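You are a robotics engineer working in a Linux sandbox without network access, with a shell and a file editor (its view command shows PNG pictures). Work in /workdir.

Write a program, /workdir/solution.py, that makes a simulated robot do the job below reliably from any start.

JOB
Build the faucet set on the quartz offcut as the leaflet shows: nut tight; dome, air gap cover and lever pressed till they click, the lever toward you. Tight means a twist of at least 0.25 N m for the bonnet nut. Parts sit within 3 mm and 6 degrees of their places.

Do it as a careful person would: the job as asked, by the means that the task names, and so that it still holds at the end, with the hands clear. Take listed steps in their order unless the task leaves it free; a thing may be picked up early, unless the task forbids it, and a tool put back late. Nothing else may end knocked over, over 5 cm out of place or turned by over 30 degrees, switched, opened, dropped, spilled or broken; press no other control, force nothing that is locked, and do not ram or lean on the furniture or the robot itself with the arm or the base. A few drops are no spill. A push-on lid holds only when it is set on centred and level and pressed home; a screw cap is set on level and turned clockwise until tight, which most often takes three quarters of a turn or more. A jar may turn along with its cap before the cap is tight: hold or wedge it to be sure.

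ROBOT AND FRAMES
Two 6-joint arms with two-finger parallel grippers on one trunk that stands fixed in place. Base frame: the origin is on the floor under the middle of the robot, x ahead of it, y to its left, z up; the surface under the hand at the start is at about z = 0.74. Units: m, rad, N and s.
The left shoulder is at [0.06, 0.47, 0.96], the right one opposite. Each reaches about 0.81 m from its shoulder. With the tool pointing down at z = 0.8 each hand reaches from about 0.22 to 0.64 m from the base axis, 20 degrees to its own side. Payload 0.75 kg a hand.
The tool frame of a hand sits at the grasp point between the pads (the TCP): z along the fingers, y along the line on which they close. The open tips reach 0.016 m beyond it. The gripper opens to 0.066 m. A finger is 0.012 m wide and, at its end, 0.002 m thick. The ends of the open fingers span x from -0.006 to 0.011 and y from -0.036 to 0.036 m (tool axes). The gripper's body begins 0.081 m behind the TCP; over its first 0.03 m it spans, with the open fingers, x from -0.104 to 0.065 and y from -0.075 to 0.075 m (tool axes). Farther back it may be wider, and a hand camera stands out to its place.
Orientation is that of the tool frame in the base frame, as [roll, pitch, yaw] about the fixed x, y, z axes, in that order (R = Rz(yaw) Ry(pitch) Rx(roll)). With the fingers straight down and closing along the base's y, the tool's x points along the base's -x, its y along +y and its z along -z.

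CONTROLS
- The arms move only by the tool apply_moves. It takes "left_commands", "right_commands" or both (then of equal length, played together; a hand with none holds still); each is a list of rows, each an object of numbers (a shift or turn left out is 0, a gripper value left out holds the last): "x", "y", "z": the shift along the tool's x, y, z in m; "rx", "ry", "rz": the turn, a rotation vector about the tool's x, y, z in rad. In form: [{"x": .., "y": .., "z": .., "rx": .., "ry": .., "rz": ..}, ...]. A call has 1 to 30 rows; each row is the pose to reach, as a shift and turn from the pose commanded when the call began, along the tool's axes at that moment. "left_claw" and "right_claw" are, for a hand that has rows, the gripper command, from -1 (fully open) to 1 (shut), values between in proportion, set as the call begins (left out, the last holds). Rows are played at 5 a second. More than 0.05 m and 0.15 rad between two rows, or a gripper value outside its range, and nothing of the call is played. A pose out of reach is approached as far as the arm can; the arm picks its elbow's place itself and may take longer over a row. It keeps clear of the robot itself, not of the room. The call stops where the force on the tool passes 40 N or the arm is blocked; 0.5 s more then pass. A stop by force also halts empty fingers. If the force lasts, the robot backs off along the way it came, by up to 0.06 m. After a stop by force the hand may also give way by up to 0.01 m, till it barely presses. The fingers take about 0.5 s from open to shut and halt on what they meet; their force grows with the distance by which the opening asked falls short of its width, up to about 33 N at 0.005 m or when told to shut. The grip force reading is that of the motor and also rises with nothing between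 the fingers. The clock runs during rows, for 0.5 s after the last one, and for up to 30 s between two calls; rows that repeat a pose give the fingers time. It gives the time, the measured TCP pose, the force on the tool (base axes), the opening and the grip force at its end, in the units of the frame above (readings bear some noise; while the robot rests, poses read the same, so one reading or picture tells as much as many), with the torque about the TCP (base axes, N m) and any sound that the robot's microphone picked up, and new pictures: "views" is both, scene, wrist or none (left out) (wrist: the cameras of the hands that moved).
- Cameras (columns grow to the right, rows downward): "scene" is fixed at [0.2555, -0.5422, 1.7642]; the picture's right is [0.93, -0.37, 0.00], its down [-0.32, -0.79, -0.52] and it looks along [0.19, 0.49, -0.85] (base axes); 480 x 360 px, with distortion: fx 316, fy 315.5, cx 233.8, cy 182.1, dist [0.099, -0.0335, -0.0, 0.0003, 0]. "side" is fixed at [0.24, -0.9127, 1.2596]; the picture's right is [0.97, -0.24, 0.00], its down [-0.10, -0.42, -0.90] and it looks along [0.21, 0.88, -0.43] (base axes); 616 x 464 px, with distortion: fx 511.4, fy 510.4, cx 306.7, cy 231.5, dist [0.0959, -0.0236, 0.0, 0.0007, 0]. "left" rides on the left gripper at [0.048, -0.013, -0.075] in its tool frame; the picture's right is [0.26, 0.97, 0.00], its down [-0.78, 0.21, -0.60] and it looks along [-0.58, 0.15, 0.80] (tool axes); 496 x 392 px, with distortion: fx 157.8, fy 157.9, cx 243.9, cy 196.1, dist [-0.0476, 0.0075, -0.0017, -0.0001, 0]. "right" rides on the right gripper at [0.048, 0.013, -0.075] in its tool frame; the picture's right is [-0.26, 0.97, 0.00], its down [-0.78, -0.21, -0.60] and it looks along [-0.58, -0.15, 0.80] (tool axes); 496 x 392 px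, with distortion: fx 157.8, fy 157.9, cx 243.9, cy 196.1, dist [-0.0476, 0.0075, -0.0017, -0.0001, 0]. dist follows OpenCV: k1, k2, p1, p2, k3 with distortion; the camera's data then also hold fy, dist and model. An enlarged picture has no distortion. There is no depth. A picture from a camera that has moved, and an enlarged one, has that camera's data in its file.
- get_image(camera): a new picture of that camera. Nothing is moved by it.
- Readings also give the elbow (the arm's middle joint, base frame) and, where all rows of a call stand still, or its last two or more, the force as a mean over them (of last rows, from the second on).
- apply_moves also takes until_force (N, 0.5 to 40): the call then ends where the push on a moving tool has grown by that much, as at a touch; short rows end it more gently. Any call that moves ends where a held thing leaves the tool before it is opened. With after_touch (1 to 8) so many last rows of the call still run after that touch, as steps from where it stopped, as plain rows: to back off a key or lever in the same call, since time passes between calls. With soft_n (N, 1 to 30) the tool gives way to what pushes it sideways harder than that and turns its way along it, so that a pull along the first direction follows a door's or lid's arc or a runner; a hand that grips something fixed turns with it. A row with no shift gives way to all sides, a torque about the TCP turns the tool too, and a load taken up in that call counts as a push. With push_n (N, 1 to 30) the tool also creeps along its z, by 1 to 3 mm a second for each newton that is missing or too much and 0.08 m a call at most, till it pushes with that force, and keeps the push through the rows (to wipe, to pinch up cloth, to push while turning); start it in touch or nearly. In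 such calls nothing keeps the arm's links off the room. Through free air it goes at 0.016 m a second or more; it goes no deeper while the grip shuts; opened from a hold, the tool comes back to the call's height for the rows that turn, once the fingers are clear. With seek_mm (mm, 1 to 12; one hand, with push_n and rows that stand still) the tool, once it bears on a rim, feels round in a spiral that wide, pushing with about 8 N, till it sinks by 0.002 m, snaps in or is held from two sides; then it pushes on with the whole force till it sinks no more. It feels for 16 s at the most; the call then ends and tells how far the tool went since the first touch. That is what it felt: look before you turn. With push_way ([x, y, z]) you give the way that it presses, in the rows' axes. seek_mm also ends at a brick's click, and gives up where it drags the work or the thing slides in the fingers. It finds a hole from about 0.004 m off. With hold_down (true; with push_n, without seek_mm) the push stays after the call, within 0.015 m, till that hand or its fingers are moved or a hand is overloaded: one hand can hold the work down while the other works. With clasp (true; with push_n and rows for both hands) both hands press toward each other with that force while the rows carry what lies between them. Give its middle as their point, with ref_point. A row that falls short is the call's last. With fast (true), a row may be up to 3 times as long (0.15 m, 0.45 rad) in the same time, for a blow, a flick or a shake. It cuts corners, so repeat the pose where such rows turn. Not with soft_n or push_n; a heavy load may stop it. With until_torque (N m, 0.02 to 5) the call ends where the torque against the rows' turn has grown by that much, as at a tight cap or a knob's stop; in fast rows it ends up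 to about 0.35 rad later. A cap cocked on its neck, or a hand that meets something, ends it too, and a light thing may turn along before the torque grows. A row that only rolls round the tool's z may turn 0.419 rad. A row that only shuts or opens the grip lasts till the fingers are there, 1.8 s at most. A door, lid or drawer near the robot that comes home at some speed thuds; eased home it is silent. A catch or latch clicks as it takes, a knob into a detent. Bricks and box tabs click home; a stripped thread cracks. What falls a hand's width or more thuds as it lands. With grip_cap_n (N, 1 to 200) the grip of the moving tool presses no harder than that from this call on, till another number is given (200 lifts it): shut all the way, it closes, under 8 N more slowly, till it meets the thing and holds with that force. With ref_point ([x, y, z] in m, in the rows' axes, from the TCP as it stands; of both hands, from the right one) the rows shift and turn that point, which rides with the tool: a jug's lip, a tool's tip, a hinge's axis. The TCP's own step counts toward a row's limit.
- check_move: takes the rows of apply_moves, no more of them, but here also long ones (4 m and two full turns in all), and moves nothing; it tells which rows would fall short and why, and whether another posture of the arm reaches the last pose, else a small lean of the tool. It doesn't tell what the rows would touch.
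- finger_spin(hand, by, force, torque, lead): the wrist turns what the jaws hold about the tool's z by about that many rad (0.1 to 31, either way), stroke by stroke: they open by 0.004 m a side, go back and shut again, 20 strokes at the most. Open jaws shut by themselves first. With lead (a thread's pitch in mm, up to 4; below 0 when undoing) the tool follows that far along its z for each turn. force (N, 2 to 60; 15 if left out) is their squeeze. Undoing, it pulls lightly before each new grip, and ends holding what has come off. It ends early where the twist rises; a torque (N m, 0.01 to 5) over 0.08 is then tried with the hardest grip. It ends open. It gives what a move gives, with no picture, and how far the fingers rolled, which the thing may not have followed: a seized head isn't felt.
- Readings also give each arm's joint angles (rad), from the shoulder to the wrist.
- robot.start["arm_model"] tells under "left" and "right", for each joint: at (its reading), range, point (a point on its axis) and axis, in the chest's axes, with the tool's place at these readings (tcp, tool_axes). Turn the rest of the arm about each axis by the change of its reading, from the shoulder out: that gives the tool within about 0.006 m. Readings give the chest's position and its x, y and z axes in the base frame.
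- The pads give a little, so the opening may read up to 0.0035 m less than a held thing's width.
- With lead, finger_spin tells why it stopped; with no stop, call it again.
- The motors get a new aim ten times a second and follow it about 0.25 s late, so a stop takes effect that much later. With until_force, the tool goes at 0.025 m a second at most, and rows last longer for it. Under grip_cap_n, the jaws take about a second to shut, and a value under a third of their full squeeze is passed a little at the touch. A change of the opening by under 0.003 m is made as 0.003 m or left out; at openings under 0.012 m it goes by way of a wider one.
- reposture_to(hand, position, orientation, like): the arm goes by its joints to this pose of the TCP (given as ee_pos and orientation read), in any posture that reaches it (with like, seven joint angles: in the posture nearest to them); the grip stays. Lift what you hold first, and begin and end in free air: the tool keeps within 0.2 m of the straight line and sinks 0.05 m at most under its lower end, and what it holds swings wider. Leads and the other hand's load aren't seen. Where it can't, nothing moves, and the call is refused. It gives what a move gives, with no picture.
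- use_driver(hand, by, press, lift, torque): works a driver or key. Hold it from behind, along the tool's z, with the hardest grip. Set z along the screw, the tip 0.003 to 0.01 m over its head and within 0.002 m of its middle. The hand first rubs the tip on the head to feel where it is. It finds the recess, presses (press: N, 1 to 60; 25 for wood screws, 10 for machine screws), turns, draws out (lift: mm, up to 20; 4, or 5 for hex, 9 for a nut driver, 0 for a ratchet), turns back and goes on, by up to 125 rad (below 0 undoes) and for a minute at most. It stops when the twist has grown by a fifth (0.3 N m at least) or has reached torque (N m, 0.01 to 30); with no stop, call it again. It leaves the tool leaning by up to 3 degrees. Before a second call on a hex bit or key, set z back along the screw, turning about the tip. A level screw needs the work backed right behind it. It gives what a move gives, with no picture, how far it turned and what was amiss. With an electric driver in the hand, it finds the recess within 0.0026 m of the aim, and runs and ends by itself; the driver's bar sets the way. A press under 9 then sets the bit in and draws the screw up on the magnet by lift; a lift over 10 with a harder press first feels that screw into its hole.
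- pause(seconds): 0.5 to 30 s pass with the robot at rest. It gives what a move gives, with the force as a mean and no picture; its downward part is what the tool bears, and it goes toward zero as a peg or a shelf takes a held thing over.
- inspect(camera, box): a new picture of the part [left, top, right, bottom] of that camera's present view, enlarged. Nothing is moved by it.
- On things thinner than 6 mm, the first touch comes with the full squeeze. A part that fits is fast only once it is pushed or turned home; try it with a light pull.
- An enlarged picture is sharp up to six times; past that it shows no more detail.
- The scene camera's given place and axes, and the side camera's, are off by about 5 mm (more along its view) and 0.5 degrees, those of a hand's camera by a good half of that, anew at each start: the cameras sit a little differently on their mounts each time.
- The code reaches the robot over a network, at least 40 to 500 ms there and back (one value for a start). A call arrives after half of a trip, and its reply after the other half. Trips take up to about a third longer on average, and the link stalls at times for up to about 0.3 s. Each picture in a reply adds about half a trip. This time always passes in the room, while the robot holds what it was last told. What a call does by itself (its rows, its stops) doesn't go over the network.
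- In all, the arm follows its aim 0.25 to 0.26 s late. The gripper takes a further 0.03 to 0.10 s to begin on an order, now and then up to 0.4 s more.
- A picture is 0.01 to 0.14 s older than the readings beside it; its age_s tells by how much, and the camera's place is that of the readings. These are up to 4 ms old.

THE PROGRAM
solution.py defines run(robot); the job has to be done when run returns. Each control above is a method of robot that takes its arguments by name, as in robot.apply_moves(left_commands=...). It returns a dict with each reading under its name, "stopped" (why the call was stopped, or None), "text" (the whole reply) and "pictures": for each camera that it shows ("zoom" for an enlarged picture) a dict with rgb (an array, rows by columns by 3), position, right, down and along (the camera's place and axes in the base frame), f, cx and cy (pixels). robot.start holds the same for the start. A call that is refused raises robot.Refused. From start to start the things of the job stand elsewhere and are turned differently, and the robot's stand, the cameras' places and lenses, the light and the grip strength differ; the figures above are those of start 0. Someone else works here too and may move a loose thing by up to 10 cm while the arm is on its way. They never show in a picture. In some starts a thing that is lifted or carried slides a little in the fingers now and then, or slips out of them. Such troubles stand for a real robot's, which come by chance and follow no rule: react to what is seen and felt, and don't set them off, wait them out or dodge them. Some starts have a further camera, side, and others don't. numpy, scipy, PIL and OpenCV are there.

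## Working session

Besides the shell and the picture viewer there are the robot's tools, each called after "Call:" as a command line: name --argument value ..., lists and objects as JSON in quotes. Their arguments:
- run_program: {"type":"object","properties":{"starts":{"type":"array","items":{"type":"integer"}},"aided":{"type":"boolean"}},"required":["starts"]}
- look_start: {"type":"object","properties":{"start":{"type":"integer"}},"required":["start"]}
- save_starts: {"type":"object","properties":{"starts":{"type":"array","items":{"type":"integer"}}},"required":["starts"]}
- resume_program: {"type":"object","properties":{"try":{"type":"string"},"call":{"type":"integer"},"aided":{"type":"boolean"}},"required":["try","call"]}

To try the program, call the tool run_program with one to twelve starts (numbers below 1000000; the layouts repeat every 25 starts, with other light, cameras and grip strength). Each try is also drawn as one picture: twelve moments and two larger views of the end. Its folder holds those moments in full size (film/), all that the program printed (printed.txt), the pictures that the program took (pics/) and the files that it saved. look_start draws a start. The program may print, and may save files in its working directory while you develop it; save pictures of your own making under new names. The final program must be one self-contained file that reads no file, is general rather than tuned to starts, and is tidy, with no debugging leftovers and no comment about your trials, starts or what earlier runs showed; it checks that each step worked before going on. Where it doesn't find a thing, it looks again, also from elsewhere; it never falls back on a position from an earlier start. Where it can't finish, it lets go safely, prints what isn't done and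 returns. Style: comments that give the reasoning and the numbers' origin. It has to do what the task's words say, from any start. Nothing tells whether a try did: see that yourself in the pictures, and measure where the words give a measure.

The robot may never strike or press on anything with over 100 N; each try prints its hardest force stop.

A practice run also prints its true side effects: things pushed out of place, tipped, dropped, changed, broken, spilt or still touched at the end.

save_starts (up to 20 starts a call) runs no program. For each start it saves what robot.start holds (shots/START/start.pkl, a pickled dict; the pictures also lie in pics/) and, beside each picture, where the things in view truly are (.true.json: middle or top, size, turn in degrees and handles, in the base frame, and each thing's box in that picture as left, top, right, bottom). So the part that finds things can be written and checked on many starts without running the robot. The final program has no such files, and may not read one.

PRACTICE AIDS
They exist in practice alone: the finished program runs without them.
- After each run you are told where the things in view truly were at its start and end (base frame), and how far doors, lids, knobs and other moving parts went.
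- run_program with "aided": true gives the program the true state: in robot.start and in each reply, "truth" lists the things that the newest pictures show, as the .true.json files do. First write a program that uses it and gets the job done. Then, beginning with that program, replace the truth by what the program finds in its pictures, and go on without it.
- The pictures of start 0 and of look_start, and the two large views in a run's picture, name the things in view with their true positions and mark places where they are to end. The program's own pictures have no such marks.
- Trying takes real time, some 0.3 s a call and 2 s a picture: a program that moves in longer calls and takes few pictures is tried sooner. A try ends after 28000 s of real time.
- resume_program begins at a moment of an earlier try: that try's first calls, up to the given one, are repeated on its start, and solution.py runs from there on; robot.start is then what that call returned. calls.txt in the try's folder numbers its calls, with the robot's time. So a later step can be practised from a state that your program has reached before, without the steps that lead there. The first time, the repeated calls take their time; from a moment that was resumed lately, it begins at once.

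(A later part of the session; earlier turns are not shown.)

```bash
cd /workdir && cat src/f_parts.py src/g_plan.py
```

```text
# ----------------------------------------------------------------------------
# The parts: where they go and how they can be held
# ----------------------------------------------------------------------------

YAWS = np.arange(-165, 181, 15) * DEG
TILTS = np.array([-45, -30, -15, 0, 12, 22, 30, 37, 44, 51, 58, 70, 90, 110]) * DEG
TIP_CORNERS = np.array([(x, 0, FINGER_CUTS[0][0]) for x in FINGER_CUTS[0][1]]) * MM

# A way to hold a part: the tool's pose in the part's frame, the spot between
# the fingers that is put on the part, the widths shut and open, a cost, whether
# it is firm enough to fit the part with, and how far a finger under an overhang
# (the pump's nozzle) has to be drawn back before the open hand can rise.
Grasp = namedtuple("Grasp", "pose pad width opening cost firm back")
# A round stretch of a part that the fingers can close on.
Band = namedtuple("Band", "centre axis radius")


def floor(points):
    """The height of the board or the table under each point."""
    x, y = points[..., 0] / MM, points[..., 1] / MM
    on_board = (x > BOARD_X[0]) & (x < BOARD_X[1]) & (y > BOARD_Y[0]) & (y < BOARD_Y[1])
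    return np.where(on_board, BOARD_TOP, TABLE_TOP) * MM


def raised(T, height):
    return moved(T, np.asarray(height)[..., None] * Z)


def overreach(poses):
    """How high a part has to be let go for the fingertips to stay 1 mm above its seat."""
    lowest = (poses[..., 2, :3] @ TIP_CORNERS.T).min(-1) + poses[..., 2, 3]
    return np.where(lowest < -0.1 * MM, MM - lowest, 0)


def band(centre, axis, radius):
    return Band(np.array(centre) * MM, unit(axis), radius * MM)


def upward(R, up=Z):
    """The way up along which fingers with the axes R leave a part without rubbing on it."""
    return unit(up - (up @ R[:3, 1]) * R[:3, 1])


def grasps_on(shape, band, R, pad, cost, firm=True, spare=16, up=Z):
    """The grasp with the tool's axes R on a band, as a list: empty if the hand,
    open or shut, would touch another bit of the part."""
    G, width = pose(band.centre - R @ pad, R), round(2 * band.radius / MM)
    opening = min(width + spare, round(WIDEST / MM))
    rest = shape.cloud[norm(np.cross(shape.cloud - band.centre, band.axis)) > band.radius + 0.8 * MM]
    room = min(gap(palm(1).solids + palm(-1).solids, G, shape.cloud, 6 * MM),
               *(gap(fingers(w).solids, G, rest, 6 * MM) for w in (width, opening)))
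    shadow = (rest[::3] - np.arange(8, 70, 8)[:, None, None] * MM * upward(R, up)).reshape(-1, 3)
    for back in np.arange(0, 50, 10) * MM if room > 1.5 * MM else ():
        if gap(fingers(opening).solids, G @ pose(-back * Z), shadow, 6 * MM) > 0.8 * room:
            return [Grasp(G, pad, 2 * band.radius, opening * MM, cost + 1 - room / (6 * MM), firm, back)]
    return []


class Part:
    """A loose part. Lengths are given in mm.

    seat: its origin's place in the finished set.
    entry, clear: the heights of its origin at which it meets what it fits on,
        and at which it passes over everything there.
    holds: bands round its axis, as (height, radius, how far the fingertips may
        reach below the part's bottom).
    limbs: further bands, good enough to carry or turn it by.
    facing: "keyed" if it goes on one way round only, "swivels" if it can be
        turned afterward; a round part has none.
    press: the push (N) that the hand gives it before letting go.
    top: for a part that clicks, its top's height and the opening with which
        both fingertips land on that top.
    weight, centre: about what it weighs (N), and where.
    """

    def __init__(self, name, shape, seat, entry, holds, clear=None, limbs=(), facing=None, press=4, top=None, weight=0,
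                 centre=(0, 0, 0)):
        self.name, self.shape, self.facing, self.press = name, shape, facing, press
        self.seat, self.entry, self.clear = pose(np.array(seat) * MM), entry * MM, (clear or entry) * MM
        self.weight, self.centre = weight, np.array(centre) * MM
        self.bands = [band((0, 0, height), Z, radius) for height, radius, _ in holds] + list(limbs)
        # Its pose; whether that is certain; whether it has clicked or is tight; whether it is finished.
        self.T, self.sure, self.fast, self.mounted = None, False, False, False

        self.grasps = []
        for hold, (height, _, under) in zip(self.bands, holds):
            for tilt in TILTS:
                # The grip's middle lies between the fingertip's lowest corner
                # and the pad's middle, as far up as the room below allows.
                corner = TIP_CORNERS[0] + ramp(tilt, -0.1, 0.1) * (TIP_CORNERS[1] - TIP_CORNERS[0])
                depth = (corner - PAD) @ [np.sin(tilt), 0, np.cos(tilt)]
                share = min(1, (height + under) * MM / max(depth, 1e-6))
                for R in pointing(YAWS, tilt):
                    self.grasps += grasps_on(shape, hold, R, corner + share * (PAD - corner), 0.6 * (1 - share) + 0.4 * (tilt < 0))
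        # Once mounted, the spout is best turned by the far end of its tube.
        self.handles = [grasp for yaw in (0, np.pi) for R in pointing(yaw, TILTS) if shape is SPOUT
                        for grasp in grasps_on(shape, limbs[-1], R, PAD, -0.5, spare=24)]
        self.handles = [grasp for grasp in self.grasps + self.handles if not grasp.back]
        self.presses = [grasp for tilt in TILTS[5:10] for R in pointing(YAWS, tilt) if top
                        for grasp in grasps_on(shape, band((0, 0, top[0] + 4), Z, top[1] / 2), R, TIP_CORNERS[1], 0, spare=0)]

    @property
    def middle(self):
        return apply(self.T, self.shape.middle)

    @property
    def lift(self):
        """How far it has to rise to be off any stand that it may be on."""
        if self.on_post(self.T):
            return max(self.clear + 12 * MM - self.T[2, 3], 0.01)
        return 0.05 if self.shape is SPOUT else 0.03

    def on_post(self, T):
        """Whether, at the pose T, it is upright over its seat."""
        return norm((T - self.seat)[:2, 3]) < 8 * MM and T[2, 2] > np.cos(20 * DEG) and T[2, 3] > self.seat[2, 3] - 0.012

    def misturn(self, yaw):
        """How far it has to be turned back from a yaw. The pump's nozzle can't swing past the faucet."""
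        return wrap(yaw - np.pi / 2) + np.pi / 2 if self.shape is PUMP else yaw

    def rests(self):
        """The ways it stands or lies by itself on a flat top: poses over the origin."""
        turns = {SPOUT: [rot(-15.2 * DEG * Y)], PUMP: [rot(side * 98 * DEG * X) for side in (1, -1)]}.get(self.shape, [np.eye(3)])
        if self.shape in (CARTRIDGE, COVER) and abs(self.T[2, 2]) < 0.5:      # it may also stay on the side it lies on
            turns.append(rot(swing(self.T[:3, 2], self.T[:3, 2] * [1, 1, 0])) @ self.T[:3, :3])
        return [pose(-np.r_[(R @ self.shape.middle)[:2], (self.shape.hull @ R[2]).min()], R) for R in turns]


def kit():
    """The parts in the leaflet's order."""
    thin = [(2, 27, 4), (2, 27, 0)]
    tube = [band((x, 0, 11.1 - 0.37 * x), (1, 0, -0.37), 10) for x in (-55, -68, -82, -145)]
    handle = [band((x, 0, 15.5 - 0.16 * x), (1, 0, -0.16), 8.1) for x in (-35, -55, -75)]
    return [
        Part("base ring", BASE_RING, (0, 0, 0), 76, [(4, 29, 3), (4, 29, -0.5)]),
        Part("lower bearing ring", BEARING_RING, (0, 0, 9.8), 76, thin),
        Part("spout", SPOUT, (0, 0, 13.8), 76, [(45, 27, 0)], limbs=tube, facing="swivels", press=15, weight=2,
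             centre=(-65, 0, 38)),
        Part("upper bearing ring", BEARING_RING, (0, 0, 61.8), 76, thin),
        Part("cartridge", CARTRIDGE, (0, 0, 51), 76, [(49, 12.45, 0), (28, 17.35, 0)], facing="keyed", press=12,
             weight=0.4, centre=(0, 0, 28)),
        Part("nut", NUT, (0, 0, 74), 86, [(16, 26.35, 0)], clear=124),
        Part("dome", DOME, (0, 0, 90.5), 106, [(6, 26.2, -1)], clear=124, press=24, top=(14, 33)),
        Part("lever", LEVER, (0, 0, 105), 124, [(16, 19.5, -2)], limbs=handle, facing="keyed", press=24, top=(24.6, 16),
             weight=0.8, centre=(-18, 0, 17)),
        Part("air gap cover", COVER, (0, SIDE, 1.5), 42, [(40, 22.5, 0), (30, 22.5, 0)], press=24, top=(52, 16),
             limbs=[band((0, 0, 18), Z, 22.5)], weight=0.5, centre=(0, 0, 30)),
        Part("soap pump", PUMP, (0, -SIDE, -30.5), 14, [(84, 12.9, 0), (55, 12.9, 0)], limbs=[band((0, 0, 35), Z, 5.6)],
             facing="swivels", press=10, weight=0.5, centre=(-3, 0, 62))]


# ----------------------------------------------------------------------------
# The workplace: what stands in the way, ways round it, and plans to bring a
# part to its seat
# ----------------------------------------------------------------------------

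# A carry: by which arm and grasp, where to, and whether that is the seat.
Leg = namedtuple("Leg", "arm grasp site final")


class Workplace:
    def __init__(self, robot):
        self.robot = robot
        self.arms = [Arm(robot, "left"), Arm(robot, "right")]
        self.parts = kit()
        self.leaflet = [(LEAFLET, pose(y * Y)) for y in (-0.2, 0.2)]     # till it is found: wherever it may be
        # The part in a hand: which, its pose in the tool's frame, and the grasp that was aimed at.
        self.held, self.hold, self.grasp, self.holder = None, None, None, None

    def scene(self, without=None):
        """Everything solid, as (shape, pose)."""
        parts = [(part.shape, part.T) for part in self.parts if part.T is not None and part is not without]
        return [(SLAB, IDENTITY), (STANDS, IDENTITY)] + self.leaflet + parts

    def cloud(self, without=None):
        return np.vstack([apply(T, shape.cloud) for shape, T in self.scene(without)])

    @staticmethod
    def headroom(arm, tools, opening=WIDEST):
        """How far the hand is above the board or the table, and off the robot's own base."""
        corners = np.vstack([fingers(round(opening / MM)).hull[::12], arm.palm.hull[::4]]
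                            + [hull.corners for hull in arm.palm.solids + fingers(round(opening / MM), 2).solids])
        points = corners @ tools[..., :3, :3].swapaxes(-1, -2) + tools[..., None, :3, 3]
        # By check_move, the arm keeps the hand beyond x = 0.2 m or above z = 0.85 m.
        x, _, z = np.moveaxis(apply(arm.root @ inverse(arm.base), points), -1, 0)
        return np.minimum(points[..., 2] - floor(points), np.maximum(x - 0.205, z - 0.855)).min(-1)

    @staticmethod
    def room(arm, tool, cloud, opening=WIDEST, limit=0.04):
        """How far the hand is from the nearest point of the cloud."""
        return gap(fingers(round(opening / MM)).solids + arm.palm.solids, tool, cloud, limit)

    def route(self, arm, goal, opening):
        """The risk and the corners of the safest way to a posture. The arm is raised
        at the shoulder as far as it takes to pass over everything; under an
        overhang it steps aside first."""
        def clearances(q):
            tools = arm.tool(q)
            room = np.minimum([self.room(arm, tool, cloud, opening) for tool in tools], self.headroom(arm, tools))
            if self.held and arm is self.holder:
                points = np.array([apply(tool @ self.hold, self.held.shape.cloud[::5]) for tool in tools])
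                room = np.minimum(room, np.minimum(tree.query(points, distance_upper_bound=0.05)[0],
                                                   points[..., 2] - floor(points)).min(1))
            return room

        def risk(corners):
            """The share of the clearance wanted that is missing at the worst spot."""
            q = np.vstack([np.linspace(a, b, 2 + int(np.abs((b - a) * [1, 1, 1, 0.4, 0.4, 0.4]).max() / 0.025))
                           for a, b in pairwise(corners)])
            # The ends may be tight; elsewhere 25 mm cover the lag and corners cut.
            wanted = np.minimum((tight - 3 * MM + 0.25 * norm(arm.tool(q)[:, None, :3, 3] - places)).min(1), 25 * MM)
            return ((wanted - clearances(q)) / (np.maximum(wanted, 0) + 5 * MM)).max()

        def lifted(q, height):
            place = arm.tool(q)[:3, 3]
            return q - np.eye(6)[1] * max(height - place[2], 0) / norm((place - arm.base[:3, 3])[:2])

        def way_out(end):
            if risk([end, lifted(end, 0.21)]) < 0.15:
                return end
            steps = arm.joints(moved(arm.tool(end), 0.045 * np.vstack([spin(Z, YAWS[2::3])[..., 0], Z])))
            return min([end, *steps[awkwardness(steps) < np.inf]], key=lambda q: risk([end, q, lifted(q, 0.21)]))

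        cloud, ends = self.cloud(self.held), np.array([arm.q, goal])
        tree, least, best = cKDTree(cloud), np.inf, None
        tight, places = clearances(ends), arm.tool(ends)[:, :3, 3]
        for aside in False, True:
            first, last = map(way_out, ends) if aside else ends
            for height in -1, 0.06, 0.11, 0.16, 0.21, 0.27:
                corners = np.array([ends[0], first, lifted(first, height), lifted(last, height), last, ends[1]])
                if least > 0:
                    least, best = min((least, best), (risk(corners), corners), key=lambda choice: choice[0])
            if least < 0.15:
                break
        if aside: note("   risky", risk=least, aside=[bool(np.any(best[0] != best[1])), bool(np.any(best[4] != best[5]))], tight=tight * 1000)
        return least, [corner for before, corner in pairwise(best) if np.any(corner != before)] or [goal]

    def travel(self, arm, goal, opening=None):
        """Goes to a posture, with the other arm drawn back; slowly if the way is narrow."""
        for other in self.arms:
            if other is not arm and not other.parked and goal is not PARKED:
                self.travel(other, PARKED)
        risk, corners = self.route(arm, goal, max(arm.width, opening or 0))
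        arm.follow(corners, speed=0.2 if risk < 0.35 else 0.07, rest=1, opening=opening)
        if np.abs(arm.q - goal).max() > 0.1:
            raise Trouble(f"the {arm.side} arm falls short")

    def viewpoints(self, arm, point, distances, slants=(0, 20, 40, 55)):
        """Postures, best first, from which the hand camera sees a point past its
        fingers: it does along the tool's z."""
        azimuth = bearing(point - arm.base[:3, 3])
        distance, slant, turn, roll = (grid.ravel() for grid in np.meshgrid(
            distances, np.array(slants) * DEG, np.arange(-90, 91, 30) * DEG, [0, -0.8, 0.8]))
        R = pointing(azimuth + turn, slant - 0.1, roll)
        eyes = point - distance[:, None] * (R @ unit([-0.1, 0, 1]))
        tools = pose(eyes - R @ arm.mount[:3, 3], R)
        q = arm.joints(tools)
        cost = awkwardness(q) + 0.1 * np.abs(turn) + 0.1 * np.abs(roll) + distance
        cloud = self.cloud(self.held)
        for k in np.argsort(cost):
            if (np.isfinite(cost[k]) and self.headroom(arm, tools[k]) > 0.04 and self.room(arm, tools[k], cloud) > 0.035
                    and unhidden(eyes[k], point[None], self.leaflet)[0]):
                yield q[k]

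    def stagings(self, part):
        """Free places to set a part down for a new grip: near the middle of each
        arm's reach, and between the two, where the other arm can take over."""
        tree = cKDTree(self.cloud(part)[:, :2])
        spots = np.array([(x, y, 0) for x in (-205, -100, -40, 20) for y in range(-400, 401, 40)]) * MM
        spots[:, 2] = floor(spots)
        poses = []
        for anchor in apply(self.arms[1].base @ inverse(self.arms[1].root), [(0.34, 0, 0), (0.42, 0.3, 0), (0.42, -0.3, 0)]):
            found = 0
            for spot in spots[np.argsort(norm((spots - anchor)[:, :2]))]:
                free = []
                for T in (pose(spot, spin(Z, yaw)) @ rest for rest in part.rests() for yaw in YAWS):
                    points = apply(T, part.shape.cloud[::7])
                    low = points[points[:, 2] < spot[2] + 14 * MM]
                    margin = low[:, None] + 8 * MM * np.array([X, -X, Y, -Y])
                    if (tree.query(points[:, :2])[0].min() > 25 * MM and np.all(floor(margin) == spot[2])
                            and low[:, 0].min() > TABLE_EDGE * MM + 0.03):
                        free.append(T)
                poses += free
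                found += bool(free)
                if found == 2:
                    break
        return poses

    def efforts(self, arm, tools, rise, opening):
        """The awkwardness of tool poses and of lifting from them; endless where
        the hand would be in the table."""
        effort = np.full(len(tools), np.inf)
        for rows in np.array_split(np.flatnonzero(tools[:, 2, 2] < 0.2), 1 + len(tools) // 3000):
            effort[rows] = awkwardness(arm.joints(tools[rows]))
            rows = rows[np.isfinite(effort[rows])]
            effort[rows] = (effort[rows] + awkwardness(arm.joints(raised(tools[rows], rise[rows])))) / 2
            effort[rows[self.headroom(arm, tools[rows], opening) < -0.7 * MM]] = np.inf
        return effort + 0.4 * angle_between(tools[:, :3, 2], -Z) ** 2

    def makeshifts(self, part):
        """Grasps for a part that lies badly, far off or hemmed in: on any of its
        bands and up to 22 degrees askew. They only serve to fetch it."""
        R = pointing(*(grid.ravel() for grid in np.meshgrid(YAWS, TILTS[4:11], np.arange(-90, 91, 15) * DEG)))
        cloud, grasps = self.cloud(part), []
        cloud = cloud[norm(cloud - part.middle) < 0.3]
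        for hold in part.bands * bool(part.weight):
            askew = np.abs(R[:, :, 1] @ part.T[:3, :3] @ hold.axis)
            for pad in PAD, PINCH:
                tools, opening = pose(apply(part.T, hold.centre) - R @ pad, R), min(2 * hold.radius + 0.012, WIDEST)
                for arm in self.arms:
                    cost = self.efforts(arm, tools, np.full(len(R), part.lift), opening) + 8 * askew ** 2 + 4 * R[:, 2, 1] ** 2
                    good = (grasp for k in np.argsort(cost) if cost[k] < np.inf and askew[k] < 0.38
                            and self.room(arm, tools[k], cloud, opening, 6 * MM) > MM
                            for grasp in grasps_on(part.shape, hold, part.T[:3, :3].T @ R[k], pad, 1.5 + 16 * askew[k] ** 2,
                                                   firm=False, spare=12, up=part.T[2, :3]) if not grasp.back)
                    grasps += islice(good, 12)
        return grasps

    def plan(self, part, shunned=(), direct=True):
        """The first leg of the cheapest way to the seat, if there is one with up to
        two stops for a new grip. A part in the hand starts out with the grip as it is."""
        grasps = part.grasps + ([self.grasp._replace(pose=inverse(self.hold))] if self.held else [])
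        cost, leg = self.search(part, grasps, [], shunned, direct)
        # A leg costs 2, so a stop can only pay against a dearer plan.
        if cost > 4.5:
            grasps = grasps if self.held else grasps + self.makeshifts(part)
            cost, leg = self.search(part, grasps, self.stagings(part), shunned, direct)
        return leg

    def search(self, part, grasps, stagings, shunned, direct):
        """Reach is worked out for all grasps at all sites at once. Collisions take
        longer, so only the plan in the lead is checked for them, till one stays
        in the lead."""
        poses, pads, widths, openings, costs, firm, backs = map(np.array, zip(*grasps))
        yaws = [0] if part.facing == "keyed" else YAWS
        sites = np.array([self.holder.tool() @ self.hold if self.held else part.T]
                         + [part.seat @ pose(R=spin(Z, yaw)) for yaw in yaws] + stagings)
        final = np.arange(1, 1 + len(yaws))
        rise = np.full(len(sites), part.lift)
        rise[final] = part.clear - part.seat[2, 3] + 12 * MM
        drop = overreach(poses) * firm * (np.arange(len(sites)) > 0)[:, None]
        # Round parts give the same tool pose many times over; each is judged once.
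        keys = (sites.swapaxes(1, 2) @ np.sin(np.arange(16) ** 2).reshape(4, 4)).reshape(-1, 16) @ poses.reshape(-1, 16).T
        _, first, same = np.unique((keys + drop).round(11), return_index=True, return_inverse=True)
        same = same.reshape(keys.shape)

        def tools(k):
            s, g = divmod(first[k], len(grasps))
            return raised(sites[s] @ poses[g], drop[s, g])

        chunks = np.array_split(np.arange(len(first)), 1 + len(first) // 10000)
        cost = np.array([np.concatenate([self.efforts(arm, tools(k), rise[first[k] // len(grasps)], openings.max())
                                         for k in chunks])[same] for arm in self.arms]) + costs / 2
        # A pinch hardly resists turning about the line between the fingertips.
        offset = part.centre - (poses[:, :3, :3] @ pads[..., None])[..., 0] - poses[:, :3, 3]
        cost += (part.weight * (sites[:, 2, :3] @ np.cross(poses[:, :3, 1], offset).T) / 0.015) ** 2
        cost[:, final] += np.where(firm, 0, np.inf)
        if part.facing == "swivels":
            cost[:, final] += (0.6 * (np.abs(yaws) > 0.01) + 0.6 * np.abs(part.misturn(yaws)))[:, None]
        starts = sites[0] @ poses
        cost[:, 0] += 4 * starts[:, 2, 1] ** 2       # the fingers come down best when they close level
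        cost[:, 0, backs * sites[0, 2, 2] > 9 * MM] = np.inf
        for arm, tool in shunned:
            cost[self.arms.index(arm), 0] += 1.5 * (norm(rotvec(inverse(starts) @ tool)) < 20 * DEG)
        checked = set()
        if self.held:
            a = self.arms.index(self.holder)
            cost[:, 0] = np.inf
            cost[a, 0, -1] = 0
            checked.add((a, same[0, -1]))

        # What the part will rest on is left out: the fingertips are meant to come close to it.
        cloud = self.cloud(part)
        aside = norm(cloud[:, :2] - part.seat[:2, 3])
        tree = cKDTree(cloud[(aside > 0.035) & (cloud[:, 2] > MM)])
        cloud = cloud[(aside > 0.05) | (cloud[:, 2] > max(part.seat[2, 3], 0) + MM)]
        for s in final:
            cost[:, s] += np.inf if tree.query(apply(sites[s], part.shape.cloud))[0].min() < 8 * MM else 0

        while True:
            total, legs = self.cheapest(cost, final, direct)
            fresh = {(a, same[s, g]): g for a, g, *ends in legs for s in ends if (a, same[s, g]) not in checked}
            if not legs:
                return total, None
            if not fresh:
                note("   plan", legs=[(self.arms[a].side, "" if firm[g] else "makeshift", int(np.arccos(-(sites[s0] @ poses[g])[2, 2]) / DEG), int(np.arccos(-(sites[s1] @ poses[g])[2, 2]) / DEG), (sites[s1][:2, 3] * 1000).round().tolist(), int(bearing(sites[s1][:3, 0]) / DEG), round(cost[a, s0, g], 1), round(cost[a, s1, g], 1)) for a, g, s0, s1 in legs])
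                a, g, _, s = legs[0]
                return total, Leg(self.arms[a], grasps[g], sites[s], s in final)
            for (a, k), g in fresh.items():
                near = cloud[norm(cloud - apply(tools(k), -0.08 * Z)) < 0.2]
                stages = [(tools(k), widths[g])] + [(raised(tools(k) @ pose(-back * Z), height), openings[g])
                                                    for back in {0, backs[g]} for height in (0, 0.015, 0.035)]
                room = min(self.room(self.arms[a], tool, near, opening, 6 * MM) for tool, opening in stages)
                cost[a, same == k] += np.inf if room < -0.5 * MM else 3 * (1 - room / (6 * MM)) ** 2
            checked |= set(fresh)

    @staticmethod
    def cheapest(cost, final, direct):
        """The least cost and its legs (arm, grasp, from, to), for costs by arm, site and grasp; site 0 is the start."""
        best, least = [], np.inf
        resting, history = np.r_[0, np.full(cost.shape[1] - 1, np.inf)], []
        for _ in range(3):
            taking = resting[:, None] + cost
            origin = taking.argmin(1)
            arriving = (taking.min(1)[:, None] + cost + 2).transpose(1, 0, 2).reshape(cost.shape[1], -1)
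            history.append((origin, arriving.argmin(1)))
            resting = arriving.min(1)
            if resting[final].min() < least and (direct or len(history) > 1):
                site, least, best = final[resting[final].argmin()], resting[final].min(), []
                for origin, choice in reversed(history):
                    a, g = divmod(choice[site], cost.shape[2])
                    best.insert(0, (a, g, origin[a, g], site))
                    site = origin[a, g]
            resting[:final[-1] + 1] = np.inf
        return least, best

    def sweep(self, part, grasps, turn):
        """The arm and grasp that can turn a mounted part farthest about its axis,
        up to the given turn, and how far that is."""
        steps = np.linspace(0, turn, 2 + int(abs(turn) / (5 * DEG)))
        tools = (part.T @ pose(R=spin(Z, steps)))[:, None] @ np.array([grasp.pose for grasp in grasps])
        cloud, choices = self.cloud(part), []
        for arm in self.arms:
            effort = awkwardness(arm.joints(tools)).T
            for g, count in enumerate(np.cumprod(effort < 0.9, 1).sum(1)):
                if count > 1:
                    choices.append((effort[g, :count].mean() + grasps[g].cost - count / 4, arm, g, count))
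        for _, arm, g, count in sorted(choices, key=lambda choice: choice[0]):
            if all(self.room(arm, tool, cloud, grasps[g].opening, 6 * MM) > 3 * MM for tool in tools[:count, g]):
                return arm, grasps[g], steps[count - 1]
        raise Trouble(f"no hand can turn the {part.name}")
```

```bash
cd /workdir && cat src/h_eyes.py src/f_search.py
```

```text
# ----------------------------------------------------------------------------
# Looking: for the slab, for loose parts, and at a part in or under the hand
# ----------------------------------------------------------------------------

# Places to look at, on one side of the slab (mm); together they take in the
# board and the table round it. The second set lies between the first.
SURVEYS = [(-150, 130), (-150, 380), (120, 400), (130, 190)], [(-200, 20), (-200, 280), (-40, 500), (10, 270), (200, 330)]
# Edge support is 0.36 or more for a right pose of the slab, and 0.32 at most for a wrong one.
SUPPORTED = 0.33
# The evidence for a part in view is 3 to 35, and mostly under 2.5 where there is none.
PLAIN = 2.5


class Eyes(Workplace):
    @staticmethod
    def slab_in(picture, guesses, reach):
        """The best fit of the slab near the guesses: support, pose, information."""
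        fits = []
        for T in guesses:
            T, information = fit([picture], SLAB, picture.align(SLAB, T, reach), doubt(0.02, 0.08), (6, 4, 2, 1.2))
            support, count = picture.support(SLAB, T)
            fits.append((support * ramp(count, 0, 300), T, information))       # a mere corner proves nothing
        return max(fits, key=lambda f: f[0])

    @staticmethod
    def misviews(picture, T):
        """Before calibration the camera may be rolled by 6 degrees, and 20 mm too near or far."""
        along = picture.T[:3, 2]
        return [moved(T, depth * along, roll * along) for roll in (0, -0.05, 0.05, -0.1, 0.1) for depth in (0, -0.02, 0.02)]

    def find_slab(self, arm):
        """Looks over the table for the brass body with the slab's outline round it."""
        for y in 0, -0.2, 0.2:
            arm.assume(pose([0.55, y, 0.74 - TABLE_TOP * MM]))       # the table is at 0.74 m
            self.travel(arm, next(self.viewpoints(arm, 0 * Z, (0.45, 0.38))))
            picture = arm.look(0 * Z, 0.26)
            _, _, sizes, middles = cv2.connectedComponentsWithStats((picture.colours[BRASS] > 0.5).astype(np.uint8))
            places = picture.at_height(middles[1 + np.argsort(-sizes[1:, cv2.CC_STAT_AREA])], 0.04) - 0.04 * Z
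            for place in places[norm(places) < 0.25][:4]:
                support, T, information = self.slab_in(picture, self.misviews(picture, pose(place)), 20)
                note("find slab", picture, [(SLAB, T)], support=support, off=difference(T, IDENTITY) * 1000)
                if support > SUPPORTED:
                    arm.learn(picture, T, information)
                    return
        raise Trouble("the quartz offcut isn't to be seen")

    def calibrate(self, arm):
        """Ties the arm's readings to the slab, by pictures from postures far apart."""
        choices = np.array(list(self.viewpoints(arm, 0.02 * Z, (0.24, 0.32, 0.4))))
        choices = choices[arm.tool(choices)[:, 2, 3] > 0.11]
        q, visited = choices[0], []
        for _ in range(10):
            self.travel(arm, q)
            picture = arm.look(0.02 * Z, 0.15)
            guesses = self.misviews(picture, IDENTITY)
            support, T, information = self.slab_in(picture, *((guesses, 50) if len(arm.sightings) < 4 else (guesses[:3], 14)))
            note("calibrate", picture, [(SLAB, T)], support=support, off=difference(T, IDENTITY) * 1000)
            if support > SUPPORTED:
                arm.learn(picture, T, information)
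            if len(arm.sightings) == 7:
                return
            visited.append(q)
            q = choices[norm((choices[:, None] - visited) * [2, 2, 1, 1, 1, 0.5]).min(1).argmax()]
        raise Trouble(f"the {arm.side} camera doesn't make out the slab")

    def views(self, point, radius, distances, slants=(0, 20, 40)):
        """Pictures of a point from ever new directions, the steepest first."""
        for arm in sorted(self.arms, key=lambda arm: norm(arm.base[:3, 3] - point) + 0.08 * arm.parked):
            choices = np.array(list(self.viewpoints(arm, point, distances, slants))).reshape(-1, 6)
            ways = unit(arm.camera(choices)[:, :3, 3] - point)
            merit, novelty = 0.3 * ways[:, 2] - np.linspace(0, 0.1, len(ways)), np.full(len(ways), 0.6)
            while len(ways) and novelty.max() > 0.15:
                k = np.argmax(merit + novelty)
                self.travel(arm, choices[k], WIDEST)
                yield arm.look(point, radius)
                novelty = np.minimum(novelty, angle_between(ways, ways[k]))

    def identify(self, pictures, sought):
        """Updates the poses of the parts sought from pictures. Returns those not found."""
        if not pictures:
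            return sought
        known = [(SLAB, IDENTITY)] + [(p.shape, p.T) for p in self.parts if p.T is not None and p not in sought]
        for picture in pictures:
            picture.scene = picture.scene[:1] + known
            picture.claim(picture.scene)
        if len(self.leaflet) > 1:
            self.leaflet = [(LEAFLET, leaflet_place(pictures))]
        for picture in pictures:
            picture.claim(self.leaflet)
            picture.scene += self.leaflet + [(STANDS, IDENTITY)]
        missing, shapes = list(sought), [p.shape for p in sought]
        # Either kind of ring passes for the other unless both are tried.
        if any(ring in shapes for ring in RINGS):
            shapes += {p.shape for p in self.parts if p.shape in RINGS and p.shape not in shapes and not p.mounted}
        for shape, T in recognise(pictures, shapes, [(p.shape, p.T) for p in sought if p.T is not None]):
            matches = [p for p in missing if p.shape is shape]
            if matches:
                part = min(matches, key=lambda p: 1 if p.T is None else norm((p.T - T)[:3, 3]))
                part.T, part.sure = T, shape is not CARTRIDGE or key_shown(pictures, T)[1] > 10
                missing.remove(part)
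            if not missing:
                break
        for picture in pictures: note("identify", picture, [(p.shape, p.T) for p in sought if p not in missing], missing=[p.name for p in missing])
        return missing

    def survey(self):
        """Looks all over the board for the loose parts. Those not found have no pose afterward."""
        missing = [part for part in self.parts if not part.mounted]
        for places in SURVEYS:
            sides = (1, -1) if self.arms[1].parked else (-1, 1)
            points = [np.array([x, side * y, -45]) * MM for side in sides for x, y in places]
            missing = self.identify([p for point in points for p in islice(self.views(point, 0.16, (0.4, 0.34)), 2)], missing)
            for part in missing:
                part.T = None
            if not missing:
                return

    def locate(self, part):
        """Finds a loose part's exact pose: where it was, else round there, else anywhere."""
        def closely():
            views = self.views(part.middle, part.shape.radius + 0.04, (0.26, 0.32))
            if self.identify(list(islice(views, 2)), [part]):
                return False
            # The cartridge's key may face away, and its square stem leaves four ways for it to be turned.
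            for _ in range(3):
                if not part.sure:
                    self.identify(list(islice(views, 1)), [part])
            return True

        if part.T is not None:
            if closely():
                return
            near = [p for p in self.parts if not p.mounted and (p.T is None or norm(p.middle - part.middle) < 0.1)]
            pictures = list(islice(self.views(part.middle, 0.13 + part.shape.radius, (0.4, 0.34)), 2))
            if part not in self.identify(pictures, near) and closely():
                return
        self.survey()
        if part.T is None:
            raise Trouble(f"the {part.name} isn't to be found")
        closely()

    def sight(self, arm, part, spread):
        """Refines a resting part's pose from just above it. Returns how far off it was."""
        middle = part.middle
        picture = arm.look(middle, part.shape.radius + 4 * spread)
        picture.scene += self.scene(part)
        prior = doubt_about(pose(middle), part.T, [spread, spread, 1.5 * MM], [0.03, 0.03, 0.06])
        T, evidence = hunt([picture], part.shape, part.T, prior, orbit(part.T, middle, fanned(0.05, 0.15, 9)[:, None] * Z),
                           (4 * spread, 4 * spread, 1.5 * MM))
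        note("sight " + part.name, picture, [(part.shape, T), (part.shape, part.T)], ev=evidence, like=likeness([picture], part.shape, T), off=difference(T, part.T) * 1000)
        if evidence < PLAIN or likeness([picture], part.shape, T) < 0.65:
            raise Trouble(f"the {part.name} isn't where it was")
        part.T = T
        return norm(part.middle - middle)

    def sight_held(self, picture=None):
        """Refines the held part's pose in the hand, in which it may have slid or swung."""
        part, arm = self.held, self.holder
        self.check_grip(arm, part, self.grasp)
        picture = picture or arm.look(apply(arm.tool() @ self.hold, part.shape.middle), part.shape.radius + 0.015)
        picture.scene += self.scene(part)
        tool = arm.tool()
        expected, pinch = tool @ self.hold, tool @ pose(PINCH)
        # The fingers centre a part; it is freest to turn about the line on which they close.
        prior = doubt_about(pinch, expected, [1.5 * MM, 0.8 * MM, 1.5 * MM], [0.02, 0.03, 0.02])
        poses = orbit(expected, pinch[:3, 3], fanned(0.06, 0.9, 41)[:, None] * tool[:3, 1])
        T, evidence = hunt([picture], part.shape, expected, prior, poses, (10 * MM, 3 * MM, 10 * MM), tool[:3, :3])
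        note("held " + part.name, picture, [(part.shape, T), (part.shape, expected)], ev=evidence, off=difference(inverse(tool) @ T, self.hold) * 1000, w=arm.width * 1000)
        self.hold = inverse(tool) @ T

    @staticmethod
    def check_grip(arm, part, grasp):
        # The pads give by up to 3.5 mm.
        if not -5 * MM < arm.width - grasp.width < 3 * MM:
            raise Trouble(f"the {part.name} isn't properly between the fingers")

    def anchor(self, picture, part, T):
        """Ties a picture of a part at T to the slab in it.

        The slab is loose and may have slid, and the calibration leaves about
        1 mm. So the frame is moved, level, to where the part's seat seems to be.
        """
        built = Assembly(SLAB, [(p.shape, p.T) for p in self.parts if p.mounted and p is not part])
        hand, tool = picture.scene[0]
        picture.scene = [(hand, tool), (part.shape, T)]
        slab, evidence = hunt([picture], built, IDENTITY, doubt([MM, MM, 0.7 * MM], [0.003, 0.003, 0.004]),
                              pose(R=spin(Z, fanned(0.02, 0.15, 9))), (20 * MM, 20 * MM, 0), loyalty=1)
        note("seat " + part.name, picture, [(SLAB, slab), (part.shape, T)], ev=evidence, slab=difference(slab, IDENTITY) * 1000)
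        picture.T = inverse(slab) @ picture.T
        picture.scene = [(hand, inverse(slab) @ tool)] + built.members
        entry = np.r_[part.seat[:2, 3], part.entry]
        level = pose((apply(slab, entry) - entry) * [1, 1, 0]) @ orbit(IDENTITY, entry, rotvec(slab) * Z)
        for arm in self.arms:
            arm.reframe(level)
        for other in self.parts:
            if other.T is not None and not other.on_post(other.T):
                other.T = inverse(level) @ other.T
        return picture

    def sight_entry(self):
        """Looks at the held part and its seat together."""
        part, arm = self.held, self.holder
        picture = arm.look((arm.tool() @ self.hold)[:3, 3], np.clip(2 * part.shape.radius, 0.065, 0.11))
        self.sight_held(picture)
        self.anchor(picture, part, arm.tool() @ self.hold)

    def measure(self, part, pictures=None):
        """Finds how high a part is on its post and how it is turned, from the
        pictures given or from two sides. One that isn't there has no pose afterward."""
        if pictures is None:
            radius = part.shape.radius + 0.04
            pictures = islice(self.views(part.middle, radius, 0.16 + radius * np.array([0.5, 1]), (35, 55)), 2)
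        pictures = [self.anchor(picture, part, part.T) for picture in pictures]
        low, high = part.seat[2, 3] - 0.008, part.entry + 0.005
        turns = bearing(part.T[:3, 0]) + (fanned(0.15, 1.5, 49) if part.facing else np.zeros(1))
        expected = pose(np.r_[part.seat[:2, 3], part.T[2, 3]], spin(Z, bearing(part.T[:3, 0])))
        poses = pose(np.r_[part.seat[:2, 3], (low + high) / 2], spin(Z, turns))
        T, evidence = hunt(pictures, part.shape, expected, doubt([0.7 * MM, 0.7 * MM, 2 * MM], [0.02, 0.02, 0.06]), poses,
                           (0, 0, (high - low) / 2))
        if part.shape is PUMP:
            T = nozzle_turned(pictures, T)
        for picture in pictures: note("mounted " + part.name, picture, [(part.shape, T)], ev=evidence, T=difference(T, pose(part.seat[:3, 3] * [1, 1, 0])) * [1000, 1000, 1000, 1 / DEG, 1 / DEG, 1 / DEG])
        if evidence < PLAIN:
            part.T, part.mounted = None, False
            raise Trouble(f"the {part.name} isn't on its post")
        part.T = T


# ----------------------------------------------------------------------------
# Finding parts: every way a part can rest is tried at every pixel of its
# colour, and the best tries are fitted and weighed against each other
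# ----------------------------------------------------------------------------

Find = namedtuple("Find", "shape T views like evidence")
SAMPLES = 40
# Directions spread evenly over the sphere, some 16 degrees apart.
HEIGHTS = np.linspace(-1, 1, 162)
DIRECTIONS = spin(Z, 2.39996 * np.arange(162))[..., 0] * np.sqrt(1 - HEIGHTS ** 2)[:, None] + HEIGHTS[:, None] * Z


@lru_cache(maxsize=None)
def template(shape, direction):
    """Even samples of what shows from one of DIRECTIONS: of the edges (place,
    direction) and of the skin (place, normal, colour, whether it is chrome)."""
    def drawn(weights):
        return np.searchsorted(np.cumsum(weights), (np.arange(SAMPLES) + 0.5) / SAMPLES * weights.sum())

    way = DIRECTIONS[direction]
    camera = Camera(pose(shape.middle + 0.35 * way, rot(swing(Z, -way))), 1, (10, 10), (20, 20))
    *_, weights, edges = camera.contour(shape, IDENTITY, 150)
    skin, _, facing = camera.surface(shape, IDENTITY)
    skin = skin[drawn(facing)]
    return np.column_stack([shape.edges[edges[drawn(weights)], :6], shape.skin[skin, :6], shape.colours[skin],
                            shape.chrome[skin]]).astype(np.float32)


@lru_cache(maxsize=None)
def stances(shape):
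    """The turns in which a shape may rest, a few mm apart at its ends."""
    leaning = [rot(t * DEG * unit([-66, 0, 74])) for t in range(-60, 61, 30)]
    turns, step = {
        # On its stands or on the socket and the nozzle, either of which may be off the board; or on its side.
        SPOUT: ([rot(-t * DEG * Y) for t in (0, 14, 20)] + [rot(t * DEG * X) for t in (90, -90)], 3),
        LEVER: ([rot(t * DEG * X) for t in (0, 90, -90, 180)], 5),
        # Upright in its holder, on either side, or propped on the ends of its tube and nozzle.
        PUMP: ([np.eye(3)] + [rot(t * DEG * X) for t in (95, -95, 116, -116)] + [rot(-45 * DEG * Y) @ R for R in leaning], 7.5),
        CARTRIDGE: ([np.eye(3), rot(90 * DEG * Y)], 10),
        COVER: ([np.eye(3), rot(90 * DEG * Y)], 10),
    }.get(shape, ([np.eye(3), rot(21 * DEG * Y)], 30))      # flat, or across the board's edge
    R = np.concatenate([spin(Z, np.arange(0, 360, step) * DEG) @ turn for turn in turns])
    if shape not in (SPOUT, LEVER, PUMP):
        R = R[np.unique(R[..., 2].round(3) + 0.0, axis=0, return_index=True)[1]]
    return R, (R[:, 2] @ shape.hull.T).min(1)


def dropped(shape, T):
    """T raised or lowered till the shape just touches the board or the table."""
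    points = apply(T, shape.hull)
    return raised(T, (floor(points) - points[:, 2]).max())


def scan(picture, shapes, tile=40, margin=280):
    """Likely poses of the shapes in one picture: (score, shape, pose, picture, pixel)."""
    # Layers for the templates to be laid on: edges in 8 directions, the colours, and an empty one.
    layers = np.pad(np.vstack([picture.layers * picture.free, picture.colours]), ((0, 1), (margin, margin), (margin, margin)))
    strides = np.array([1, layers.shape[2], layers[0].size])
    stride = int(np.clip(2.6 * MM * picture.f / (picture.eye[2] - BOARD_TOP * MM), 2, 6))
    found = []
    for shape in shapes:
        R, lowest = stances(shape)
        colour, each = np.bincount(shape.colours).argmax(), np.arange(len(R))
        spots = np.argwhere(picture.colours[colour, ::stride, ::stride].T > 0.6) * stride
        spots = spots[np.all(np.abs(picture.at_height(spots, BOARD_TOP * MM)[:, :2] - [0.02, 0]) < [0.36, 0.62], 1)]
        for corner in np.unique(spots // tile, axis=0):
            # Within a tile the view changes too little to matter.
            pixels = spots[np.all(spots // tile == corner, 1)]
            if len(pixels) < 4:
                continue
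            middle = pixels.mean(0)
            ray = unit(picture.rays(middle))
            table = np.array([template(shape, k) for k in (-ray @ R @ DIRECTIONS.T).argmax(1)])
            edges, along, skin, normals = (table[..., k:k + 3] @ R.swapaxes(1, 2) for k in (0, 3, 6, 9))
            shown = ~((table[..., 13] > 0) & mirrors_wood(normals, ray))
            # The sample that is laid on the pixel: one of the right colour that faces the camera.
            anchors = skin[each, (shown * (table[..., 12] == colour) * (1 - normals @ ray + normals[..., 2])).argmax(1)]
            heights = anchors[:, 2] - lowest + floor(picture.at_height(middle, -0.04))
            origins = (picture.at_height(middle, heights) - anchors)[:, None]
            at = picture.project(origins + edges)
            turn = bearing(picture.project(origins + edges + 1e-3 * along) - at) / np.pi * 8 + 4
            layer = np.hstack([turn.round() % 8, np.where(shown, 8 + table[..., 12], len(layers) - 1)])
            at = np.clip(np.hstack([at, picture.project(origins + skin)]) - middle, -margin, margin - 1)
            index = (np.dstack([at.round(), layer]) @ strides).astype(int)
            weights = np.repeat(np.column_stack([np.full(len(R), 2.5 / SAMPLES), 1 / (shown.sum(1) + 3)]), SAMPLES, 1)
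            scores = np.array([(layers.take(index + k) * weights).sum(1) for k in (pixels + margin) @ strides[:2]]).T
            for k in np.argsort(-scores.max(1))[:4]:
                pixel = pixels[scores[k].argmax()]
                T = dropped(shape, pose(picture.at_height(pixel, heights[k]) - anchors[k], R[k]))
                T = pose(picture.at_height(pixel, T[2, 3] + anchors[k, 2]) - anchors[k], R[k])
                found.append((scores[k].max(), shape, T, picture, pixel))
    return found


def likeness(pictures, shape, T):
    """How well pictures bear out a pose, edges and colours counting for 1 each.
    A mere corner of a part in view isn't believed."""
    support, count = np.array([picture.support(shape, T) for picture in pictures]).T
    area, agreed = sum(picture.colouring(shape, T).sum(1) for picture in pictures)
    return support @ count / (count.sum() + 20) + agreed / (area + 30 * MM * MM)


def alike(shape, A, B):
    """Whether two poses are about the same."""
    axes = [0, 2] if shape in (SPOUT, LEVER, PUMP) else [2]
    return norm(apply(A, shape.middle) - apply(B, shape.middle)) < 12 * MM and norm((A - B)[:3, axes].T).max() < 0.3


def rested(shape, T):
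    """T set exactly upright or level where a flat top leaves it no other way
    to be, and how far the pose may then be doubted."""
    points = apply(T, shape.hull)
    levels = floor(points[points[:, 2] < points[:, 2].min() + 6 * MM])
    tilt = np.arccos(np.clip(T[2, 2], -1, 1))
    exact = np.round(tilt / (np.pi / 2)) * np.pi / 2
    middle = apply(T, shape.middle)
    for place in RING_PEGS * MM:
        if shape in RINGS and tilt < 25 * DEG and norm((middle - place)[:2]) < 8 * MM:
            return pose(np.r_[middle[:2], place[2]]), doubt([0.003, 0.003, 0.0007], 0.015)
    if shape in (SPOUT, PUMP) or np.ptp(levels) > 0 or abs(tilt - exact) > 14 * DEG or (shape is LEVER and exact):
        return T, doubt_about(pose(middle), T, [0.005, 0.005, 0.003], [0.06, 0.06, 0.1])
    T = orbit(T, middle, (exact - tilt) * unit(np.cross(Z, T[:3, 2])))
    bare = levels[0] - 12 * MM < points[:, 2].min() < levels[0] + 12 * MM and norm((STANDS.cloud - middle)[:, :2]).min() > 0.015
    T = dropped(shape, T) if bare else T
    turns = [0.015, 0.015, 0.1] if exact != np.pi / 2 else [0.015, 0.1, 0.1]
    frame = pose(middle, spin(Z, bearing(T[:3, 2]) + np.pi / 2))
    return T, doubt_about(frame, T, [0.005, 0.005, 0.001 if bare else 0.003], turns)


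def key_shown(pictures, T):
    """How much of the cartridge's red key is in sight at the pose T, and how much of that is red (mm^2)."""
    return sum(picture.colouring(CARTRIDGE, T)[:, RED] for picture in pictures) / MM ** 2


def keyed(pictures, T):
    """The cartridge's pose T, turned about its axis to match the red key and the square stem."""
    def merit(turn):
        U = T @ pose(R=spin(Z, turn))
        support = sum(picture.support(CARTRIDGE, U)[0] for picture in pictures)
        return key_shown(pictures, U) @ [-1, 2.5] + 100 * support - 0.1 * abs(turn)

    return T @ pose(R=spin(Z, max(np.arange(-180, 180, 10) * DEG, key=merit)))


def nozzle_turned(pictures, T):
    """The upright pump's pose T, turned to where its nozzle shows.

    The thin chrome tube has hardly any outline, but its reflections run along
    it as stripes. So each way is scored by the share of the pictures' slopes
    that stay the same along it: 1 or more for the nozzle, under 0.7 elsewhere.
    """
    turns = np.arange(-180, 180, 0.5) * DEG
    lines = apply(T, np.linspace((-16, 0, 83.8), (-57, 0, 82.1), 30) * MM @ spin(Z, turns).swapaxes(1, 2))
    score = np.zeros(len(turns))
    for picture in pictures:
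        aside = unit(np.cross(lines[:, -1:] - lines[:, :1], lines - picture.eye))
        pixels = picture.project(lines[:, :, None] + np.linspace(-3, 3, 9)[:, None] * MM * aside[:, :, None])
        seen = unhidden(picture.eye, lines.reshape(-1, 3), picture.scene).reshape(len(turns), -1, 1) & picture.inside(pixels)
        dx, dy = (sample(slope[..., 0], pixels) * SLOPE_UNIT * seen for slope in picture.slopes)
        along = unit(pixels[:, -1:] - pixels[:, :1])
        across = dx * along[..., 1] - dy * along[..., 0]
        score += (across.mean(1) ** 2).mean(1) / ((dx ** 2 + dy ** 2).mean((1, 2)) + 0.01 ** 2)
    return T @ pose(R=spin(Z, turns[score.argmax()])) if score.max() > 0.7 else T


def recognise(pictures, shapes, guesses=()):
    """Yields (shape, pose) for those of the shapes that are found. The surest
    goes first, and claims its pixels from the rest."""
    def judged(shape, T, views):
        return Find(shape, T, views, likeness(views, shape, T), sum(p.evidence(shape, T, np.zeros((1, 3)))[0] for p in views))

    def outdone(f):
        # A bit of a part, or of a larger one, may well look very much like the part.
        return any(g.shape is f.shape or norm(apply(f.T, f.shape.middle) - apply(g.T, g.shape.middle)) < g.shape.radius
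                   for g in fitted if g.evidence > 1.8 * abs(f.evidence))

    shapes, tried, fitted = list(shapes), [], []
    guesses = list(guesses) + [(ring, pose(place * MM)) for ring in RINGS for place in RING_PEGS] + [(LEVER, pose(LEVER_PEG * MM))]
    tries = sorted((t for picture in pictures for t in scan(picture, set(shapes))), key=lambda t: -t[0])
    tries = [(9, shape, T, None, (0, 0)) for shape, T in guesses] + tries
    while shapes:
        for score, shape, T, picture, (u, v) in tries:
            middle = pose(apply(T, shape.middle))
            views = [p for p in pictures if p.inside(p.project(middle[:3, 3]), -2 * p.f * shape.radius)]
            if (score > 0.6 and shape in shapes and views and (picture is None or picture.free[v, u])
                    and sum(f.shape is shape for f in fitted) < 6 + 2 * (shape in RINGS)
                    and not any(other is shape and alike(shape, T, U) for other, U in tried)):
                prior = doubt_about(middle, T, [0.01, 0.01, 0.005], [0.15, 0.15, 0.2])
                U = fit([picture], shape, T, prior, (4, 2.5, 1.5))[0] if picture else T
                U = fit(views, shape, U, prior, (6, 4, 2), T)[0]
                U = fit(views, shape, *rested(shape, U), (3, 2, 1.2))[0]
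                tried += [(shape, T), (shape, U)]
                fitted.append(judged(shape, U, views))
        # Right fits have a likeness of 0.85 to 1.6, and nearly all wrong ones less than 0.8.
        fitted = [f for f in fitted if f.like > 0.8]
        if not fitted:
            return
        shape, T, views, like, evidence = max((f for f in fitted if not outdone(f)), key=lambda f: f.like + 0.15 * np.log(max(f.evidence, 1)))
        if shape is CARTRIDGE:
            T = fit(views, shape, *rested(shape, keyed(views, T)), (3, 2, 1.2))[0]
        note("   found", shape=SHAPES[id(shape)], like=like, ev=evidence, next=[round(f.like, 2) for f in fitted if f.shape is shape and not alike(shape, T, f.T)], T=np.r_[apply(T, shape.middle) * 1000, np.arccos(T[2, 2]) / DEG, bearing(T[:3, 0]) / DEG])
        yield shape, T
        shapes.remove(shape)
        for picture in views:
            picture.claim([(shape, T)])
            picture.scene.append((shape, T))
        fitted = [judged(*f[:3]) if norm((f.T - T)[:3, 3]) < 0.25 else f for f in fitted
                  if f.shape in shapes and not alike(shape, T, f.T)]


def leaflet_place(pictures):
    """The leaflet's pose: where along the board its lower part shows no wood."""
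    sheet = np.array([(190 + 0.56 * h, y, h - 67) for h in (10, 30, 50, 70) for y in range(-208, 209, 4)]) * MM
    shifts = np.arange(-300, 301, 2)[:, None] * MM * Y
    score = -norm(shifts)
    for picture in pictures:
        pixels = picture.project(sheet + shifts[:, None])
        u, v = np.moveaxis(np.clip(pixels, 0, picture.size - 1).astype(int), -1, 0)
        score = score + ((picture.colours[GREY, v, u] - 0.4) * (picture.free[v, u] & picture.inside(pixels))).sum(1)
    return pose(shifts[score.argmax()])
```

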